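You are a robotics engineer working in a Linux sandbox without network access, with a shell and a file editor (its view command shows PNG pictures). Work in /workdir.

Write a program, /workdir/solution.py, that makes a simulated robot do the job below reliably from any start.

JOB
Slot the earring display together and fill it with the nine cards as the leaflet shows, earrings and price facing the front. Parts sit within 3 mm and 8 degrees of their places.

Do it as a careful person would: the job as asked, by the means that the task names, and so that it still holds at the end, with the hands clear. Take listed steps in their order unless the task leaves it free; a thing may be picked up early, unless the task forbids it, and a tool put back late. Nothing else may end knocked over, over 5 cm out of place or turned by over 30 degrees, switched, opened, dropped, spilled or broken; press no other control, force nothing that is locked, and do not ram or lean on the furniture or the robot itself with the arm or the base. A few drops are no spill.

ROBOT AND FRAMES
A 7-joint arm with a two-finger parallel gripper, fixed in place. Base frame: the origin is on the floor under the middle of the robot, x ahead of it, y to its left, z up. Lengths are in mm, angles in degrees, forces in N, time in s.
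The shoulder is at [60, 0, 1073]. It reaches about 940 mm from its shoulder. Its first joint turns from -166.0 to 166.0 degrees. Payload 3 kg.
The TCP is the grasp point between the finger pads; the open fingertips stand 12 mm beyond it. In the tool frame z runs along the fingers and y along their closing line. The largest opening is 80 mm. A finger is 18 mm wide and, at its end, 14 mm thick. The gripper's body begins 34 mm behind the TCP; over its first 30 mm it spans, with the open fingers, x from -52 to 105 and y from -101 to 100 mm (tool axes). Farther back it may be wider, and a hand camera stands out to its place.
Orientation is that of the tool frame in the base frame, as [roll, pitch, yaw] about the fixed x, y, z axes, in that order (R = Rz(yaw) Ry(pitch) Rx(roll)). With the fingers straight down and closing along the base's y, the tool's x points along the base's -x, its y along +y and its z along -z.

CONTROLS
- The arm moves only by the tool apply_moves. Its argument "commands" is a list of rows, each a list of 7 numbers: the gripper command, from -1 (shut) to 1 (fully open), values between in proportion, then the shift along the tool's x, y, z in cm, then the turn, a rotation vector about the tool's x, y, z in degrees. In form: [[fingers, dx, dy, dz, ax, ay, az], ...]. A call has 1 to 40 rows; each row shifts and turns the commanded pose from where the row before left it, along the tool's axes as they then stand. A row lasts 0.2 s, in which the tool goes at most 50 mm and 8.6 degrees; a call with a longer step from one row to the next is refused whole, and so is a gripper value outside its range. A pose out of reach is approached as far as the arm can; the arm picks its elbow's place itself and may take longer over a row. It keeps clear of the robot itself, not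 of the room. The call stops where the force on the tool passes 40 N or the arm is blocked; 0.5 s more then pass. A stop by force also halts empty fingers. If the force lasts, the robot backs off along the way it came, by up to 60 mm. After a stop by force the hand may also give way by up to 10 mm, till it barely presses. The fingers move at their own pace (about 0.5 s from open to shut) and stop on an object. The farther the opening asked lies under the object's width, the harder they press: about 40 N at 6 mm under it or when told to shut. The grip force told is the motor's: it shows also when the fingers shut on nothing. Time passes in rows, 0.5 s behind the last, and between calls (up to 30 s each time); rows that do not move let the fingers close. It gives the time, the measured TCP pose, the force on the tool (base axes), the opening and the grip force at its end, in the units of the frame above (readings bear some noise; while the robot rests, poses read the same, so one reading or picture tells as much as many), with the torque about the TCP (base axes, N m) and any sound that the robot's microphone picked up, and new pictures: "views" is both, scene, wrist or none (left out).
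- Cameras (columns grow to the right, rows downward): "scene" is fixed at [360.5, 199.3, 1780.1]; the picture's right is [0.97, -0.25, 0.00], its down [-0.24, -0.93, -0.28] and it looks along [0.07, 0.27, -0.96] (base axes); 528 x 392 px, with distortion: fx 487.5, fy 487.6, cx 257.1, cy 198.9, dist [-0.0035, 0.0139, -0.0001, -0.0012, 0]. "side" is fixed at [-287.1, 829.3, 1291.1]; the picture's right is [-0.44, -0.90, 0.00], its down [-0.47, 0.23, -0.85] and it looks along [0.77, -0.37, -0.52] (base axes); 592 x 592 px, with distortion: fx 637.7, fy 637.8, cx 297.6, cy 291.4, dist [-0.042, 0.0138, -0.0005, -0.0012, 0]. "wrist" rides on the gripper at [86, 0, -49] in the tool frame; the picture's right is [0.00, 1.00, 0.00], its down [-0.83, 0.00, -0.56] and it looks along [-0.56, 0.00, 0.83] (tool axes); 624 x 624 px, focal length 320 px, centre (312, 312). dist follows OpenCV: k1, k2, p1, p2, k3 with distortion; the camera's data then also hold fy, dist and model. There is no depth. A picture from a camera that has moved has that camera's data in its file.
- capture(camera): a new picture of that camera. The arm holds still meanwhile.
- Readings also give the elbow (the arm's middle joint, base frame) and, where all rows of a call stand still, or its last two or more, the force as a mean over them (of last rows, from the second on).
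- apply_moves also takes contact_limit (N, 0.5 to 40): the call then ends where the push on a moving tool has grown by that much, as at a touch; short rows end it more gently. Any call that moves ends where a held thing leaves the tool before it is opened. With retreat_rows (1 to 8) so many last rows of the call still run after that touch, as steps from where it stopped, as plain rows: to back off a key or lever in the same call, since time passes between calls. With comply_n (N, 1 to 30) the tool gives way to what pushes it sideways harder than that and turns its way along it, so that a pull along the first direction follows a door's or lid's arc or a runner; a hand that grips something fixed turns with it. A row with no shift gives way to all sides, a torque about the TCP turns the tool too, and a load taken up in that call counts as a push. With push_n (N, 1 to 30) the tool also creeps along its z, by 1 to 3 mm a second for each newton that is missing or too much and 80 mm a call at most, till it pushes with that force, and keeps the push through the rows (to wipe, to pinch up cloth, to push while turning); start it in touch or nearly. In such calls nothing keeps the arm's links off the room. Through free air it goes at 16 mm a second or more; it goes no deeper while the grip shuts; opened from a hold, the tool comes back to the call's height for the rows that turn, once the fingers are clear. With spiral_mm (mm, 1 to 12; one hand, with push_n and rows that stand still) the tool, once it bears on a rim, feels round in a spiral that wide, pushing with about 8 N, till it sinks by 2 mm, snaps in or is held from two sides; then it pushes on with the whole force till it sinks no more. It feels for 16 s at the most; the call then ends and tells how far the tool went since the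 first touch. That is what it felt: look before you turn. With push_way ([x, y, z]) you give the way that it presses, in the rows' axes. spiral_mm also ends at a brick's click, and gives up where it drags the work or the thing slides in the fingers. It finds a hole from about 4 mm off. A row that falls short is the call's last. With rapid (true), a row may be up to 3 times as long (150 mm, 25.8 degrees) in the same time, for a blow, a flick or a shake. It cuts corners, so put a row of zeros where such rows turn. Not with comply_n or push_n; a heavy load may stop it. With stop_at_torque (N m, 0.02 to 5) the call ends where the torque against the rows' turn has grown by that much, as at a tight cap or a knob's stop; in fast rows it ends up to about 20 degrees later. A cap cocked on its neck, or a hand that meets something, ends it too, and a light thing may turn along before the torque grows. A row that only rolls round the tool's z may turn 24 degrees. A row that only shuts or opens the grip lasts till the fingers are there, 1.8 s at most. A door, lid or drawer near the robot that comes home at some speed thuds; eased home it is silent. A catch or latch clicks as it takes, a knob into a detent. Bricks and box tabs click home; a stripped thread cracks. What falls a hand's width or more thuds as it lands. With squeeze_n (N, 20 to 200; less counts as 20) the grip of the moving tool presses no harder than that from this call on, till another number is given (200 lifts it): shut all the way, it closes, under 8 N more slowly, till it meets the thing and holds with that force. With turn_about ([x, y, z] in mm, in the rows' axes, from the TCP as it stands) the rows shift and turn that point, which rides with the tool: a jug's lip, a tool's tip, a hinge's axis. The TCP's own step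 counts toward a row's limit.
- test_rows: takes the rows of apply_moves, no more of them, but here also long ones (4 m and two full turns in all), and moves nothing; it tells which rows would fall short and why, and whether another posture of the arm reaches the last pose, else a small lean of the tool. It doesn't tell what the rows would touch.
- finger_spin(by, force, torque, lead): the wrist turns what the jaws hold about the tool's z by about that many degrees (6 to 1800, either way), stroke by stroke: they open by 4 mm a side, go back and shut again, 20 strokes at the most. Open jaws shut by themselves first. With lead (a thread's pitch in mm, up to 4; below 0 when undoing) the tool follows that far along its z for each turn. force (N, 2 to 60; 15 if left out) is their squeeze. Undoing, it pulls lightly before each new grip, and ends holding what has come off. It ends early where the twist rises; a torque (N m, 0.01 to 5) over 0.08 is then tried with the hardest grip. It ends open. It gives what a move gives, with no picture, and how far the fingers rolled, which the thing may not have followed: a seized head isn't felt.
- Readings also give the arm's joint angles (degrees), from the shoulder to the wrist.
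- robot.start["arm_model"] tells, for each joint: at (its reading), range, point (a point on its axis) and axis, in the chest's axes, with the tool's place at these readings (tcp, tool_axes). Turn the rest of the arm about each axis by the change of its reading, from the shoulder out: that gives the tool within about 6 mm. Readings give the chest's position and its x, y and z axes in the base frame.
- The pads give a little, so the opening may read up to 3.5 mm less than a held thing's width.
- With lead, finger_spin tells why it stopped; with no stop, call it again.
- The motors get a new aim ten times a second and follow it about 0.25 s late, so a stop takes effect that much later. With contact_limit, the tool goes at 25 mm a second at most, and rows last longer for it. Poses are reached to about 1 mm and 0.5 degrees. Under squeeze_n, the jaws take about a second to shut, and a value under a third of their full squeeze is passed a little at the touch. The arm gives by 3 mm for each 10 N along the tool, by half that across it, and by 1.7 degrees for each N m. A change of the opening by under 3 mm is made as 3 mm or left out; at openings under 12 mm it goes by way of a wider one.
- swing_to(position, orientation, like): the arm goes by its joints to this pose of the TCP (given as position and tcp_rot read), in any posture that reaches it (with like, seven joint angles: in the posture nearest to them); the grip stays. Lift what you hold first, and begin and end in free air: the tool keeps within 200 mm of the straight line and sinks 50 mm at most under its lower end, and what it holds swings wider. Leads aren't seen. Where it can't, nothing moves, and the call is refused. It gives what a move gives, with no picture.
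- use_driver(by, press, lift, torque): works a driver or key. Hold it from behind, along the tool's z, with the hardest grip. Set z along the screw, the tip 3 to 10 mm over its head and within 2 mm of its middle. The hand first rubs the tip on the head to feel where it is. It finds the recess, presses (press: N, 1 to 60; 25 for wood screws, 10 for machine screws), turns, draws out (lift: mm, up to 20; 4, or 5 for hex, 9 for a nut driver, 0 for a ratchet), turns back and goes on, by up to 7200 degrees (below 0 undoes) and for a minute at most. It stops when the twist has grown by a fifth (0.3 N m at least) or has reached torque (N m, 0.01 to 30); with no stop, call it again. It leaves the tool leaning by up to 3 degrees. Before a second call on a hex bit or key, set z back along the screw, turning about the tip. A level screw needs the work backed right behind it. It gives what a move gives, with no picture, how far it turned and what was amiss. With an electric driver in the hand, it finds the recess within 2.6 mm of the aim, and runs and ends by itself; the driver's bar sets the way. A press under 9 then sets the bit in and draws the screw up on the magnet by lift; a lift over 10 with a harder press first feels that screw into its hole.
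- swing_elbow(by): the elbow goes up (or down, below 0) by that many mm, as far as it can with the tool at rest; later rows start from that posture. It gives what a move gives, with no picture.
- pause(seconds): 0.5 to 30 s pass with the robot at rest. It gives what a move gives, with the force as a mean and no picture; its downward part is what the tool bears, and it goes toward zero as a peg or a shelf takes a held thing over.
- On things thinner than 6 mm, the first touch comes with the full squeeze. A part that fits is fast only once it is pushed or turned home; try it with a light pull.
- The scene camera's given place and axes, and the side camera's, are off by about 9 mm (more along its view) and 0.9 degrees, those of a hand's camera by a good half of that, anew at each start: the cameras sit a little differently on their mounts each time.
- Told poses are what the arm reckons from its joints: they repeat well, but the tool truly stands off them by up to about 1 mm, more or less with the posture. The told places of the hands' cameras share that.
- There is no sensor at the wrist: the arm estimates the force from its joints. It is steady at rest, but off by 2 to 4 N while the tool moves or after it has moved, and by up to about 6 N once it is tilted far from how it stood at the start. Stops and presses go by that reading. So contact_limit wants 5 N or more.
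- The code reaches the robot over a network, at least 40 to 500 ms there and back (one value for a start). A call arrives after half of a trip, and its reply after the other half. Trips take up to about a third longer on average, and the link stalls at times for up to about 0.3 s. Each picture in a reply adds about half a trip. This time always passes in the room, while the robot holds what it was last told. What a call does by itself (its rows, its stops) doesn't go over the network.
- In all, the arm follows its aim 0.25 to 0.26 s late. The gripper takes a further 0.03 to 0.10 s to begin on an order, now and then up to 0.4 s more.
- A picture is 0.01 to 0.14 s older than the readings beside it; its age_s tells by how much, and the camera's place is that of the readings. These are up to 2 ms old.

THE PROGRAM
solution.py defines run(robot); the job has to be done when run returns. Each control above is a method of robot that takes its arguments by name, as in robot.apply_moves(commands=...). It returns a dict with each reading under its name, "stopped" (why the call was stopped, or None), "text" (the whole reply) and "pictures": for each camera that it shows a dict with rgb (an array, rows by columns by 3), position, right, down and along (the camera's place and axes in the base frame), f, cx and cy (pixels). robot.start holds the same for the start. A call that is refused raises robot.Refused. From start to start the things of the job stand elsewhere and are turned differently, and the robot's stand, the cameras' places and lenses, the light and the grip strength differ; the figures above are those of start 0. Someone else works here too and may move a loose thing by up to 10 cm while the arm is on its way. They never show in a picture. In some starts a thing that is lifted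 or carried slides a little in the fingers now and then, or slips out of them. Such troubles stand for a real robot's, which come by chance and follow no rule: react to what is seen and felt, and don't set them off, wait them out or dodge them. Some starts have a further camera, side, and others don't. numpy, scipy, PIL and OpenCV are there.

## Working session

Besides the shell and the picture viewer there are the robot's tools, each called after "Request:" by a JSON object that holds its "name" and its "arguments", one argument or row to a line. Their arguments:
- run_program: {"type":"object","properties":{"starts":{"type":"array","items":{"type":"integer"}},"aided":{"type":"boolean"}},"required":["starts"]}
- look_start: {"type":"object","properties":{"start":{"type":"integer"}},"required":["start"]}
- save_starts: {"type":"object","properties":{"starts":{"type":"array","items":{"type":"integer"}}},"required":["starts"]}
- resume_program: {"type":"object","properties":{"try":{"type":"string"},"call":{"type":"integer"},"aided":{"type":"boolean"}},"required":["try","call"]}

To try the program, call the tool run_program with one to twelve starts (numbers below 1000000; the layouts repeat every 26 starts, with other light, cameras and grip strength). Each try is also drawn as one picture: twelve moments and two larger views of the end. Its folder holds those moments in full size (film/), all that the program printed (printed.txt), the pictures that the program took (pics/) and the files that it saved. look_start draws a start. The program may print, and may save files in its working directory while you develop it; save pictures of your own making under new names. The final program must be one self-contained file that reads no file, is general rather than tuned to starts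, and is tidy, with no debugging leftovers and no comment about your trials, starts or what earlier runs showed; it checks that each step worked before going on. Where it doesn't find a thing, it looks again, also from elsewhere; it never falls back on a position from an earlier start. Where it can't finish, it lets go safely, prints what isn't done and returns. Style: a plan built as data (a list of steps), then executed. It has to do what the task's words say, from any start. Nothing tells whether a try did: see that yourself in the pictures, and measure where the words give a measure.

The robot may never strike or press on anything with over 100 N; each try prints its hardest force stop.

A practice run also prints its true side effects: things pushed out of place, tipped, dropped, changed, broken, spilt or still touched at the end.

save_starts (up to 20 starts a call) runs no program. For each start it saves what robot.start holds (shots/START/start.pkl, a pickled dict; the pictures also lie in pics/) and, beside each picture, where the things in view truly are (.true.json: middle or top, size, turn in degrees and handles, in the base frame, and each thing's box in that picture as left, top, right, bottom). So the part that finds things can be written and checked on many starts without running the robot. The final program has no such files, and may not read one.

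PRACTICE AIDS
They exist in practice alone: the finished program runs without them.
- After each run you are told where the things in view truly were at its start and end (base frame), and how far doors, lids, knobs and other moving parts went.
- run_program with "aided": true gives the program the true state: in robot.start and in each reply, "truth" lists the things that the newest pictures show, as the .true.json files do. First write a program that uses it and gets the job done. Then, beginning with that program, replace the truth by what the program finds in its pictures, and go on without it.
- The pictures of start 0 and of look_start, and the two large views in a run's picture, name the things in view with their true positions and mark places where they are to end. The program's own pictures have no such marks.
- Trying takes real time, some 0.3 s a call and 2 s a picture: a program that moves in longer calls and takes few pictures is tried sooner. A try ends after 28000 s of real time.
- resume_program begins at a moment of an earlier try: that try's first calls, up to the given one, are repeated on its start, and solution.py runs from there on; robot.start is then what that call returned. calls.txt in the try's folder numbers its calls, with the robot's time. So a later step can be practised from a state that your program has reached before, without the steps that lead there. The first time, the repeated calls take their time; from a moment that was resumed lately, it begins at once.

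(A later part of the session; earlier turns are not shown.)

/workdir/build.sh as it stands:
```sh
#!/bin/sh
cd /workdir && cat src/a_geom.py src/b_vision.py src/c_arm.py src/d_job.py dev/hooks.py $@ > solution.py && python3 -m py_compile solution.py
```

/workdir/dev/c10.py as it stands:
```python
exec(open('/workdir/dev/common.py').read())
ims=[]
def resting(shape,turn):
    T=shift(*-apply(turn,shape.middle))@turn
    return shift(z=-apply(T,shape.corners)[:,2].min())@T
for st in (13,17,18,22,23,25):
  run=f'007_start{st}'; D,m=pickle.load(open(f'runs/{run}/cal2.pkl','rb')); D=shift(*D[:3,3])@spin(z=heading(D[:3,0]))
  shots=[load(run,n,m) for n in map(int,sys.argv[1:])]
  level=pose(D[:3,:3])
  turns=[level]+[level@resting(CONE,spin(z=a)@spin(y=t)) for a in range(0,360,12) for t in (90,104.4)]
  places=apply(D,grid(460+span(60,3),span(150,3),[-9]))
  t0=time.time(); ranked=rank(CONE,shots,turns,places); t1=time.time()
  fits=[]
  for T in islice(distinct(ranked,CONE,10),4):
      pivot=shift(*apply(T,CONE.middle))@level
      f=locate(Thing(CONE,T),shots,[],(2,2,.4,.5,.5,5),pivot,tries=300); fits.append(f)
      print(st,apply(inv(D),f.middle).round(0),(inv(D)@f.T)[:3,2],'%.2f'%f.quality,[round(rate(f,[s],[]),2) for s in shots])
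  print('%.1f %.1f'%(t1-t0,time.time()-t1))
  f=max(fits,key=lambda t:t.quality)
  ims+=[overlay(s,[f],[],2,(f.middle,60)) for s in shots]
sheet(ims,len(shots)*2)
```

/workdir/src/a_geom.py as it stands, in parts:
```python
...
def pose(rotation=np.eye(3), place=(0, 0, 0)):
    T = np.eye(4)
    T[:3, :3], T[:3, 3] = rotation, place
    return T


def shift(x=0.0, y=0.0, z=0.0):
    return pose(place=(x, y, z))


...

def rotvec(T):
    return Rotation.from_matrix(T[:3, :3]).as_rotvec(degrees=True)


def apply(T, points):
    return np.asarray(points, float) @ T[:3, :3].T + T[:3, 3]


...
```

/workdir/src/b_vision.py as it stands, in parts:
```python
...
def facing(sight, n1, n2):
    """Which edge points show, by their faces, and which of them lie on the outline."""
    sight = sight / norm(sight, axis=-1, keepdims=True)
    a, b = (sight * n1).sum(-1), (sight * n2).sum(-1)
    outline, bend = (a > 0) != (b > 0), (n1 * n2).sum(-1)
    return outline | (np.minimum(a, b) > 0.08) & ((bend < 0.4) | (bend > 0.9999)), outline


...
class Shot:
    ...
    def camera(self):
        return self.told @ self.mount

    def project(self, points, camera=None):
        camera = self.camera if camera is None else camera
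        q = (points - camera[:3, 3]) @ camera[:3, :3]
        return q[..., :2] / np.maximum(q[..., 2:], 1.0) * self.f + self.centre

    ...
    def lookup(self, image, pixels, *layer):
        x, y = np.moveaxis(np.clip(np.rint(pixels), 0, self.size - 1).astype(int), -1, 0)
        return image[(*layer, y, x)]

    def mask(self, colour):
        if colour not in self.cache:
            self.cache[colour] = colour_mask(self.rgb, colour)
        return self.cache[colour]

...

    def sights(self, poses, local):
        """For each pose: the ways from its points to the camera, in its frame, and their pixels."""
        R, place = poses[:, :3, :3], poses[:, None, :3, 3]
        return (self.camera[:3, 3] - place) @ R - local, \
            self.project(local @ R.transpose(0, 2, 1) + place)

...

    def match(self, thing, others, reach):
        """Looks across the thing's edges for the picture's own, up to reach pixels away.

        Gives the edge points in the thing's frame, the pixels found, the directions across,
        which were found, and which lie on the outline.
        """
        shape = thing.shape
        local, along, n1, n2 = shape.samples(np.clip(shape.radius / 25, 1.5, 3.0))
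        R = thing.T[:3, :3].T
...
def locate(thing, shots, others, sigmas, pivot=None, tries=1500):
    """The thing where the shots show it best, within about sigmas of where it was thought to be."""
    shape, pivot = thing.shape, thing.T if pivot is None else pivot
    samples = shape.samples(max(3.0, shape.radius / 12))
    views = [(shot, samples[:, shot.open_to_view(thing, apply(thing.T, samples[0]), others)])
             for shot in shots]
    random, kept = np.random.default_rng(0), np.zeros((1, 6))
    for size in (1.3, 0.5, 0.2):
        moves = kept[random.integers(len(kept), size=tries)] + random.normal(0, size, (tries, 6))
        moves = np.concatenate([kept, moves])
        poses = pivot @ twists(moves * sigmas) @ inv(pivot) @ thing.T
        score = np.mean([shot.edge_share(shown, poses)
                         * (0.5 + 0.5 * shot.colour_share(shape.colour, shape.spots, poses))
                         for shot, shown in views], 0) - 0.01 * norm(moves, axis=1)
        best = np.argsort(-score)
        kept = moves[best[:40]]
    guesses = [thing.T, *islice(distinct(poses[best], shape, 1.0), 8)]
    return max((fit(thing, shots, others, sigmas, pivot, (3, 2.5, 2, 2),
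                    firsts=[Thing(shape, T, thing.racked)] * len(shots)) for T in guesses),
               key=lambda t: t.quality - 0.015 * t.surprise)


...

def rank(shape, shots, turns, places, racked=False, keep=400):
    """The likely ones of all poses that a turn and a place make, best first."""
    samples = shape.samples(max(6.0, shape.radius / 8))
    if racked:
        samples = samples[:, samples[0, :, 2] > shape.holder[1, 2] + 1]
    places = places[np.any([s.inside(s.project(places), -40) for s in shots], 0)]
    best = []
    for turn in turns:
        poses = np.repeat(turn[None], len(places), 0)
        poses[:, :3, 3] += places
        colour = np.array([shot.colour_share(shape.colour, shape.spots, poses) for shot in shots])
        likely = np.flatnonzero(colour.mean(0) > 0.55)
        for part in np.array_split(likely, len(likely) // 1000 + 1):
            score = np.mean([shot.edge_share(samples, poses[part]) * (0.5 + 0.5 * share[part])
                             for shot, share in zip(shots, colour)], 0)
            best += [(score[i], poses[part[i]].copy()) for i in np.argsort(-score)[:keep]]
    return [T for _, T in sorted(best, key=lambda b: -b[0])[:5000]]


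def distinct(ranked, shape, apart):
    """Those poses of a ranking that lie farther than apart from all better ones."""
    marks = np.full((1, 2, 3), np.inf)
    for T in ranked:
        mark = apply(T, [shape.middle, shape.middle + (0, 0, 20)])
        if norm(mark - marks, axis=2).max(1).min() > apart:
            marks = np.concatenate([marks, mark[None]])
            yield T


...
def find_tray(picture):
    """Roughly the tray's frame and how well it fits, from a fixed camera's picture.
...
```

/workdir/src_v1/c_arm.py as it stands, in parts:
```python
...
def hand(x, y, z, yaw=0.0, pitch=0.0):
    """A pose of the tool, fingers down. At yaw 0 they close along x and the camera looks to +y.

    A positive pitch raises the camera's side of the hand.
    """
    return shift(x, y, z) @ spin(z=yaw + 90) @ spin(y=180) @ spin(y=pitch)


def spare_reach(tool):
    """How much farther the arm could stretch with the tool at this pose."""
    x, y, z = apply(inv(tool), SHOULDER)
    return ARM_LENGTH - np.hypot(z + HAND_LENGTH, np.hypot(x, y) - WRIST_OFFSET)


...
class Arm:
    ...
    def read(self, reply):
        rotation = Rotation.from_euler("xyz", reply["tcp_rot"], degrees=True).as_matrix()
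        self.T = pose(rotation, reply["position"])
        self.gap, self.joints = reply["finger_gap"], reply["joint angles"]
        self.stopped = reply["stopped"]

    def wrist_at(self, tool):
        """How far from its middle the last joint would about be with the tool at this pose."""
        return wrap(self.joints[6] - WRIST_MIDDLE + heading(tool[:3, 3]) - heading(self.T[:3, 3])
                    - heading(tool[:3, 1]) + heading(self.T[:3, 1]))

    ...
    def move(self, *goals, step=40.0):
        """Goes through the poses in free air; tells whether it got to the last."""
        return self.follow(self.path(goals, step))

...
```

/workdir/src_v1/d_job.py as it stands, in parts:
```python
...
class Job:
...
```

View /workdir/v1.png

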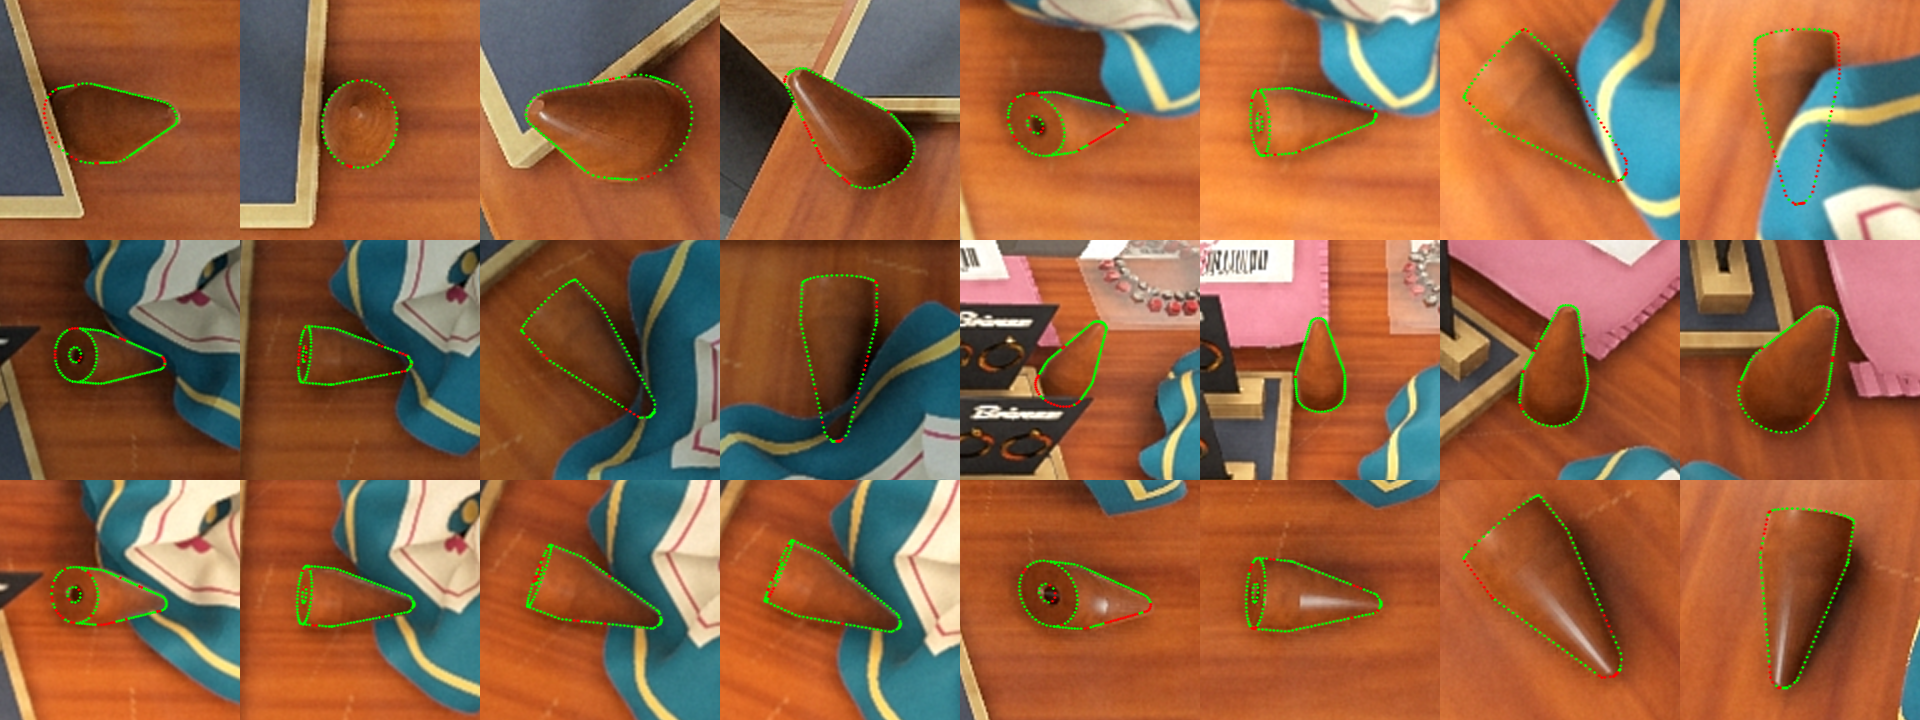

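```bash
cd /workdir && python3 - <<'E'
p='src/b_vision.py'; s=open(p).read()
old=s[s.index("    def sights(self"):s.index("    def match(self")]
s=s.replace(old,'''    def pixels(self, poses, local):
        """Where the points show, for each of many poses."""
        view = np.float32(inv(self.camera) @ poses)
        q = view[:, :3] @ np.float32(np.c_[local, np.ones(len(local))].T)
        return (q[:, :2] / np.maximum(q[:, 2:], 1.0)).transpose(0, 2, 1) * self.f + self.centre

    def colour_share(self, colour, spots, poses):
        """For poses that lie close together: how many of the spots in view have the colour."""
        sight = apply(inv(poses[len(poses) // 2]), self.camera[:3, 3]) - spots[:, 0]
        shown = (sight * spots[:, 1]).sum(1) > 0.1 * norm(sight, axis=1)
        pixels = self.pixels(poses, spots[shown, 0])
        inside = self.inside(pixels)
        return (self.lookup(self.mask(colour), pixels) & inside).sum(1) / \\
            np.maximum(inside.sum(1), 2.5)

    def edge_share(self, samples, poses):
        """For poses that lie close together: how much of the edges in view the picture shows."""
        usual = poses[len(poses) // 2]
        shown, outline = facing(apply(inv(usual), self.camera[:3, 3]) - samples[0], *samples[2:])
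        local, along, weight = samples[0, shown], samples[1, shown], 0.4 + 0.6 * outline[shown]
        way = self.project(apply(usual, local + 0.5 * along)) - self.project(apply(usual, local))
        layer = np.rint(np.arctan2(way[:, 1], way[:, 0]) / (np.pi / 8)).astype(int) % 8
        pixels = self.pixels(poses, local)
        return (self.lookup(self.edges, pixels, layer) * self.inside(pixels)) @ weight / \\
            max(weight.sum(), 1)

''')
old=s[s.index("def rank("):s.index("def distinct(")]
s=s.replace(old,'''def rank(shape, shots, turns, places, racked=False):
    """The likely ones of all poses that a turn and a place make, best first."""
    samples = shape.samples(max(6.0, shape.radius / 8))
    if racked:
        samples = samples[:, samples[0, :, 2] > shape.holder[1, 2] + 1]
    _, tiles = np.unique(places[:, :2] // 50, axis=0, return_inverse=True)
    best = []
    for tile in (places[tiles.ravel() == i] for i in np.unique(tiles)):
        views = [s for s in shots if s.inside(s.project(tile.mean(0)), -30)]
        for turn in turns if 2 * len(views) > len(shots) else ():
            poses = np.repeat(turn[None], len(tile), 0)
            poses[:, :3, 3] += tile
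            colour = np.array([s.colour_share(shape.colour, shape.spots, poses) for s in views])
            likely = colour.mean(0) > 0.55
            if likely.any():
                poses = poses[likely]
                score = np.mean([s.edge_share(samples, poses) * (0.5 + 0.5 * share[likely])
                                 for s, share in zip(views, colour)], 0)
                best += [(score[i], poses[i].copy()) for i in np.argsort(-score)[:10]]
    return [T for _, T in sorted(best, key=lambda b: -b[0])[:5000]]


''')
s=s.replace("        moves = np.concatenate([kept, moves])\n","        moves = np.insert(moves, tries // 2 - len(kept) // 2, kept, 0)\n")
open(p,'w').write(s)
E
python3 dev/c10.py 11 12 13 14; python3 dev/c10.py 11 12
```

```text
13 [ 414. -102.   16.] [ 0.01 -0.    1.  ] 0.83 [0.79, 0.8, 0.93, 0.78]
13 [428. -35.   0.] [ 0.88  0.4  -0.25] 0.36 [0.46, 0.36, 0.27, 0.35]
13 [426. -20.  -0.] [ 0.94 -0.23 -0.24] 0.45 [0.55, 0.58, 0.44, 0.25]
13 [ 417. -115.    4.] [-0.11  0.99  0.  ] 0.35 [0.46, 0.39, 0.32, 0.2]
2.5 4.7
17 [459. -19.  -0.] [ 0.95  0.18 -0.24] 0.59 [0.63, 0.75, 0.58, 0.28]
17 [426.  99.   0.] [ 0.97 -0.02 -0.25] 0.32 [0.42, 0.41, 0.31, 0.14]
17 [429. 100.   0.] [-0.9   0.37 -0.25] 0.35 [0.51, 0.53, 0.26, 0.09]
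17 [456. -22.   4.] [-0.95  0.31  0.  ] 0.37 [0.41, 0.39, 0.35, 0.26]
2.4 5.0
18 [451.  12.  -0.] [ 0.97  0.03 -0.25] 0.73 [0.75, 0.71, 0.82, 0.63]
18 [451.  12.  -0.] [ 0.97  0.02 -0.25] 0.73 [0.76, 0.71, 0.83, 0.63]
18 [445.  10.   3.] [1. 0. 0.] 0.57 [0.62, 0.53, 0.62, 0.48]
18 [448.  12.   4.] [-0.91  0.41 -0.  ] 0.41 [0.37, 0.43, 0.53, 0.31]
2.6 5.2
22 [414. 111.  16.] [0. 0. 1.] 0.84 [0.6, 0.93, 0.92, 0.93]
22 [424. -21.  -0.] [ 0.95 -0.17 -0.25] 0.36 [0.55, 0.48, 0.22, 0.17]
22 [424. 101.   0.] [ 0.94 -0.21 -0.25] 0.31 [0.33, 0.5, 0.17, 0.24]
22 [403. 119.  -0.] [-0.8   0.54 -0.24] 0.40 [0.34, 0.11, 0.27, 0.9]
2.2 4.8
23 [455.  13.   0.] [ 0.97  0.04 -0.24] 0.83 [0.69, 0.86, 0.87, 0.88]
23 [427.  61.   0.] [ 0.97 -0.02 -0.25] 0.41 [0.42, 0.48, 0.38, 0.35]
23 [421. -38.   0.] [ 0.97 -0.01 -0.25] 0.36 [0.25, 0.37, 0.45, 0.36]
23 [420.  64.   4.] [-0.99 -0.12 -0.  ] 0.47 [0.4, 0.49, 0.54, 0.46]
3.0 5.2
25 [459. -54.  -0.] [ 0.97 -0.03 -0.25] 0.79 [0.69, 0.85, 0.77, 0.86]
25 [458. -53.   4.] [-0.9   0.43  0.  ] 0.42 [0.55, 0.41, 0.33, 0.35]
25 [462. -52.   3.] [1.   0.07 0.  ] 0.58 [0.52, 0.45, 0.57, 0.76]
25 [428. -14.  -0.] [ 0.89 -0.39 -0.25] 0.38 [0.42, 0.43, 0.37, 0.31]
2.7 5.0
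13 [ 414. -102.   16.] [ 0.01 -0.01  1.  ] 0.87 [0.8, 0.97]
13 [430. -18.   3.] [-0.97 -0.23 -0.  ] 0.59 [0.58, 0.61]
13 [426. -21.  -0.] [ 0.95 -0.21 -0.25] 0.60 [0.65, 0.56]
13 [436.   9.   3.] [ 0.98 -0.18 -0.  ] 0.60 [0.54, 0.67]
1.1 2.5
17 [459. -20.   0.] [ 0.95  0.19 -0.24] 0.77 [0.77, 0.77]
17 [430. 100.   0.] [-0.85  0.47 -0.25] 0.57 [0.6, 0.53]
17 [443. -10.  -0.] [-0.22 -0.94 -0.25] 0.35 [0.43, 0.27]
17 [459. -21.   4.] [ 0.99  0.14 -0.  ] 0.59 [0.55, 0.62]
1.2 2.5
18 [451.  11.  -0.] [ 0.97  0.02 -0.24] 0.74 [0.78, 0.71]
18 [427.  63.   4.] [ 1.   -0.08 -0.01] 0.53 [0.56, 0.5]
18 [446.   5.   3.] [ 0.96 -0.28 -0.  ] 0.58 [0.59, 0.57]
18 [430. 101.   0.] [-0.84  0.48 -0.24] 0.59 [0.65, 0.54]
1.4 2.6
22 [414. 111.  16.] [-0. -0.  1.] 0.77 [0.63, 0.91]
22 [425. 102.   0.] [ 0.94 -0.24 -0.25] 0.42 [0.34, 0.49]
22 [426. -18.   4.] [-0.98 -0.2   0.  ] 0.54 [0.5, 0.57]
22 [448. 121.   4.] [ 0.92 -0.39 -0.  ] 0.42 [0.42, 0.41]
1.3 2.7
23 [455.  13.   0.] [ 0.97  0.04 -0.24] 0.74 [0.6, 0.87]
23 [438.  23.   0.] [ 0.01 -0.97 -0.25] 0.41 [0.49, 0.33]
23 [440.  12.  16.] [-0.   -0.01  1.  ] 0.42 [0.4, 0.44]
23 [431.   6.   3.] [-0.98 -0.18  0.  ] 0.51 [0.53, 0.49]
1.4 2.5
25 [460. -55.   0.] [ 0.97 -0.04 -0.25] 0.80 [0.98, 0.62]
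25 [442. -39.   0.] [-0.28 -0.93 -0.25] 0.43 [0.4, 0.45]
25 [428.  69.   4.] [0.96 0.28 0.  ] 0.52 [0.56, 0.49]
25 [469. -39.   0.] [-0.91  0.34 -0.25] 0.55 [0.62, 0.49]
1.4 2.6
```

```bash
cd /workdir && python3 - <<'E'
p='src/b_vision.py'; s=open(p).read()
s=s.replace("        moves = np.insert(moves, tries // 2 - len(kept) // 2, kept, 0)\n","        moves = np.concatenate([kept, moves])\n")
s=s.replace("apply(inv(poses[len(poses) // 2]), self.camera","apply(inv(typical(poses)), self.camera")
s=s.replace("usual = poses[len(poses) // 2]","usual = typical(poses)")
open(p,'w').write(s)
p='src/a_geom.py'; s=open(p).read()
s=s.replace('''def rotvec(T):''','''def typical(poses):
    return pose(poses[0, :3, :3], poses[:, :3, 3].mean(0))


def rotvec(T):''')
open(p,'w').write(s)
E
cat > dev/x1.py <<'E'
def run(robot):
    job=Job(robot); arm=job.arm
    tray,score=find_tray(robot.start["pictures"]["scene"]); tray[2,3]=759
    arm.move(tray@hand(-200,-70,200))
    print(robot.start['arm_model'])
    first=True
    for x,y in ((-230,-70),(102,-66)):
      for pitch in (-35,55):
        out=[]
        for yaw in range(-180,180,45):
            g=tray@hand(x,y,20,yaw,pitch)
            path=arm.path([shift(z=80)@g,g],40.,eased=False)
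            path=path[::3]+path[-1:]
            rows=[[1,*map(float,s[:3,3]/10),*map(float,rotvec(s))] for s in [inv(a)@b for a,b in zip(path,path[1:])]]
            r=robot.test_rows(commands=rows)
            if first: print({k:v for k,v in r.items()}); first=False
            print(x,pitch,yaw,'w%.0f sp%.0f'%(arm.wrist_at(g),spare_reach(g)),len(rows),r['text'][:260])
E
./build.sh dev/x1.py
```

```text
(no output)
```

Request:
{"name": "run_program", "arguments": {
  "starts": [0,11]
}}

```text
start 0: the program ran to its end; ended at 9 s after 33 calls; force stops 0; side effects: none; picture: runs/012_start0/film.png
truly, at the start (base frame, mm): stepped side middle [289.0, 720.0, 805.0], turned -135.0 degrees; stepped side middle [320.0, 752.0, 805.0], turned -135.0 degrees; slotted rail middle [192.0, 619.0, 769.0], turned -44.0 degrees; pink display card middle [582.0, 343.0, 795.0], turned -45.0 degrees; teal display card middle [636.0, 289.0, 795.0], turned -45.0 degrees; black display card middle [689.0, 236.0, 795.0], turned -45.0 degrees; slotted rail middle [223.0, 651.0, 769.0], turned -46.0 degrees; teal display card middle [671.0, 325.0, 795.0], turned -45.0 degrees; black display card middle [725.0, 271.0, 795.0], turned -45.0 degrees; pink display card middle [618.0, 378.0, 795.0], turned -45.0 degrees; slotted rail middle [255.0, 682.0, 769.0], turned -45.0 degrees; black display card middle [760.0, 307.0, 795.0], turned -45.0 degrees; pink display card middle [653.0, 414.0, 795.0], turned -45.0 degrees; teal display card middle [707.0, 360.0, 795.0], turned -45.0 degrees; price plaque middle [603.0, 257.0, 776.0], turned -45.0 degrees; ring cone middle [448.0, 322.0, 784.0], turned 126.0 degrees
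truly, at the end (base frame, mm): stepped side middle [289.0, 720.0, 805.0], turned -135.0 degrees; stepped side middle [320.0, 752.0, 805.0], turned -135.0 degrees; slotted rail middle [192.0, 619.0, 769.0], turned -44.0 degrees; pink display card middle [582.0, 343.0, 795.0], turned -45.0 degrees; teal display card middle [636.0, 289.0, 795.0], turned -45.0 degrees; black display card middle [689.0, 236.0, 795.0], turned -45.0 degrees; slotted rail middle [223.0, 651.0, 769.0], turned -46.0 degrees; teal display card middle [671.0, 325.0, 795.0], turned -45.0 degrees; black display card middle [725.0, 271.0, 795.0], turned -45.0 degrees; pink display card middle [618.0, 378.0, 795.0], turned -45.0 degrees; slotted rail middle [255.0, 682.0, 769.0], turned -45.0 degrees; black display card middle [760.0, 307.0, 795.0], turned -45.0 degrees; pink display card middle [653.0, 414.0, 795.0], turned -45.0 degrees; teal display card middle [707.0, 360.0, 795.0], turned -45.0 degrees; price plaque middle [603.0, 257.0, 776.0], turned -45.0 degrees; ring cone middle [448.0, 322.0, 784.0], turned 126.0 degrees
9], [-0.6166, 0.7873, -0.0013], [0.6274, 0.4903, -0.605], [-0.6157, 0.788, 0.0001], [-0.0003, -0.0001, -1.0]], 'slides': [False, False, False, False, False, False, False], 'tcp': [403.6, 269.2, -47.1], 'tool_axes': [[-1.0, -0.0004, 0.0003], [-0.0004, 1.0, -0.0001], [-0.0003, -0.0001, -1.0]]}
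{'stopped': None, 'text': 'every row is in reach', 'every row is in reach': '', 'pictures': {}}
-230 -35 -180 w-101 sp49 10 every row is in reach
-230 -35 -135 w-146 sp39 12 every row is in reach
-230 -35 -90 w169 sp96 7 every row is in reach
-230 -35 -45 w124 sp181 5 every row is in reach
-230 -35 0 w79 sp236 3 every row is in reach
-230 -35 45 w34 sp241 5 every row is in reach
-230 -35 90 w-11 sp201 7 every row is in reach
-230 -35 135 w-56 sp118 9 every row is in reach
-230 55 -180 w-101 sp244 11 every row is in reach
-230 55 -135 w-146 sp243 13 every row is in reach
-230 55 -90 w169 sp202 8 every row is in reach
-230 55 -45 w124 sp81 6 every row is in reach
-230 55 0 w79 sp-20 4 would fall short: row 3, 4 (row 3: the arm is stretched; short by 36.0 mm and 3.0 degrees; no clear posture reaches the last pose from here; it does with the tool turned by [24.0, -6.0, -18.0] degrees about the base axes)
-230 55 45 w34 sp-34 6 would fall short: row 4, 5, 6 (row 4: the arm is stretched; short by 5.0 mm and 3.0 degrees; no clear posture reaches the last pose from here; it does with the tool turned by [30.0, 0.0, 0.0] degrees about the base axes)
-230 55 90 w-11 sp48 8 every row is in reach
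-230 55 135 w-56 sp172 9 every row is in reach
102 -35 -180 w-131 sp107 10 every row is in reach
102 -35 -135 w-176 sp144 12 every row is in reach
102 -35 -90 w139 sp225 7 every row is in reach
102 -35 -45 w94 sp294 5 every row is in reach
102 -35 0 w49 sp309 4 every row is in reach
102 -35 45 w4 sp288 5 every row is in reach
102 -35 90 w-41 sp214 7 every row is in reach
102 -35 135 w-86 sp136 9 every row is in reach
102 55 -180 w-131 sp298 11 would fall short: row 11 (row 11: joint 2, 5 at its end (1 is at the shoulder); short by 12.0 mm and 1.0 degrees; no clear posture reaches the last pose from here; it does with the tool turned by [6.0, 6.0, 12.0] degrees about the base axes)
102 55 -135 w-176 sp293 13 every row is in reach
102 55 -90 w139 sp186 8 every row is in reach
102 55 -45 w94 sp73 6 every row is in reach
102 55 0 w49 sp31 4 every row is in reach
102 55 45 w4 sp86 6 every row is in reach
102 55 90 w-41 sp203 8 every row is in reach
102 55 135 w-86 sp301 9 every row is in reach

start 11: the program ran to its end; ended at 11 s after 33 calls; force stops 0; side effects: none; picture: runs/012_start11/film.png
truly, at the start (base frame, mm): stepped side middle [430.0, 649.0, 805.0], turned -135.0 degrees; stepped side middle [462.0, 681.0, 805.0], turned -135.0 degrees; slotted rail middle [333.0, 548.0, 769.0], turned -44.0 degrees; pink display card middle [724.0, 272.0, 795.0], turned -45.0 degrees; teal display card middle [777.0, 219.0, 795.0], turned -45.0 degrees; black display card middle [831.0, 165.0, 795.0], turned -45.0 degrees; slotted rail middle [365.0, 580.0, 769.0], turned -46.0 degrees; teal display card middle [813.0, 254.0, 795.0], turned -45.0 degrees; black display card middle [866.0, 201.0, 795.0], turned -45.0 degrees; pink display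 card middle [759.0, 308.0, 795.0], turned -45.0 degrees; slotted rail middle [397.0, 612.0, 769.0], turned -45.0 degrees; black display card middle [901.0, 236.0, 795.0], turned -45.0 degrees; pink display card middle [795.0, 343.0, 795.0], turned -45.0 degrees; teal display card middle [848.0, 289.0, 795.0], turned -45.0 degrees; price plaque middle [745.0, 186.0, 776.0], turned -45.0 degrees; ring cone middle [734.0, 151.0, 784.0], turned 175.0 degrees
truly, at the end (base frame, mm): stepped side middle [430.0, 649.0, 805.0], turned -135.0 degrees; stepped side middle [462.0, 681.0, 805.0], turned -135.0 degrees; slotted rail middle [333.0, 548.0, 769.0], turned -44.0 degrees; pink display card middle [724.0, 272.0, 795.0], turned -45.0 degrees; teal display card middle [777.0, 219.0, 795.0], turned -45.0 degrees; black display card middle [831.0, 165.0, 795.0], turned -45.0 degrees; slotted rail middle [365.0, 580.0, 769.0], turned -46.0 degrees; teal display card middle [813.0, 254.0, 795.0], turned -45.0 degrees; black display card middle [866.0, 201.0, 795.0], turned -45.0 degrees; pink display card middle [759.0, 308.0, 795.0], turned -45.0 degrees; slotted rail middle [397.0, 612.0, 769.0], turned -45.0 degrees; black display card middle [901.0, 236.0, 795.0], turned -45.0 degrees; pink display card middle [795.0, 343.0, 795.0], turned -45.0 degrees; teal display card middle [848.0, 289.0, 795.0], turned -45.0 degrees; price plaque middle [745.0, 186.0, 776.0], turned -45.0 degrees; ring cone middle [734.0, 151.0, 784.0], turned 175.0 degrees
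'tcp': [525.9, 16.9, -4.0], 'tool_axes': [[-1.0, 0.0006, 0.0001], [0.0006, 1.0, -0.0001], [-0.0001, -0.0001, -1.0]]}
{'stopped': None, 'text': 'every row is in reach', 'every row is in reach': '', 'pictures': {}}
-230 -35 -180 w-114 sp43 10 every row is in reach
-230 -35 -135 w-159 sp57 12 every row is in reach
-230 -35 -90 w156 sp129 7 every row is in reach
-230 -35 -45 w111 sp210 5 every row is in reach
-230 -35 0 w66 sp246 3 every row is in reach
-230 -35 45 w21 sp239 5 every row is in reach
-230 -35 90 w-24 sp180 7 every row is in reach
-230 -35 135 w-69 sp95 9 every row is in reach
-230 55 -180 w-114 sp246 11 every row is in reach
-230 55 -135 w-159 sp248 13 every row is in reach
-230 55 -90 w156 sp169 8 every row is in reach
-230 55 -45 w111 sp45 6 every row is in reach
-230 55 0 w66 sp-31 4 would fall short: row 3, 4 (row 3: the arm is stretched; short by 69.0 mm and 6.0 degrees; no clear posture reaches the last pose from here; it does with the tool turned by [24.0, -6.0, -17.0] degrees about the base axes)
-230 55 45 w21 sp-10 6 would fall short: row 5, 6 (row 5: the arm is stretched; short by 22.0 mm and 1.0 degrees; no clear posture reaches the last pose from here; it does with the tool turned by [0.0, -17.0, 25.0] degrees about the base axes)
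-230 55 90 w-24 sp94 8 every row is in reach
-230 55 135 w-69 sp213 9 every row is in reach
102 -35 -180 w-142 sp30 10 every row is in reach
102 -35 -135 w173 sp87 9 every row is in reach
102 -35 -90 w128 sp172 7 every row is in reach
102 -35 -45 w83 sp227 5 every row is in reach
102 -35 0 w38 sp231 4 every row is in reach
102 -35 45 w-7 sp191 5 every row is in reach
102 -35 90 w-52 sp107 7 every row is in reach
102 -35 135 w-97 sp39 9 every row is in reach
102 55 -180 w-142 sp235 11 every row is in reach
102 55 -135 w173 sp191 9 every row is in reach
102 55 -90 w128 sp70 8 every row is in reach
102 55 -45 w83 sp-30 6 would fall short: row 5, 6 (row 5: the arm is stretched; short by 87.0 mm and 5.0 degrees; no clear posture reaches the last pose from here; it does with the tool turned by [12.0, -21.0, -17.0] degrees about the base axes)
102 55 0 w38 sp-43 4 would fall short: row 3, 4 (row 3: the arm is stretched; short by 50.0 mm and 7.0 degrees; no clear posture reaches the last pose from here; it does with the tool turned by [21.0, -21.0, 0.0] degrees about the base axes)
102 55 45 w-7 sp40 6 every row is in reach
102 55 90 w-52 sp165 8 every row is in reach
102 55 135 w-97 sp235 9 every row is in reach
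```

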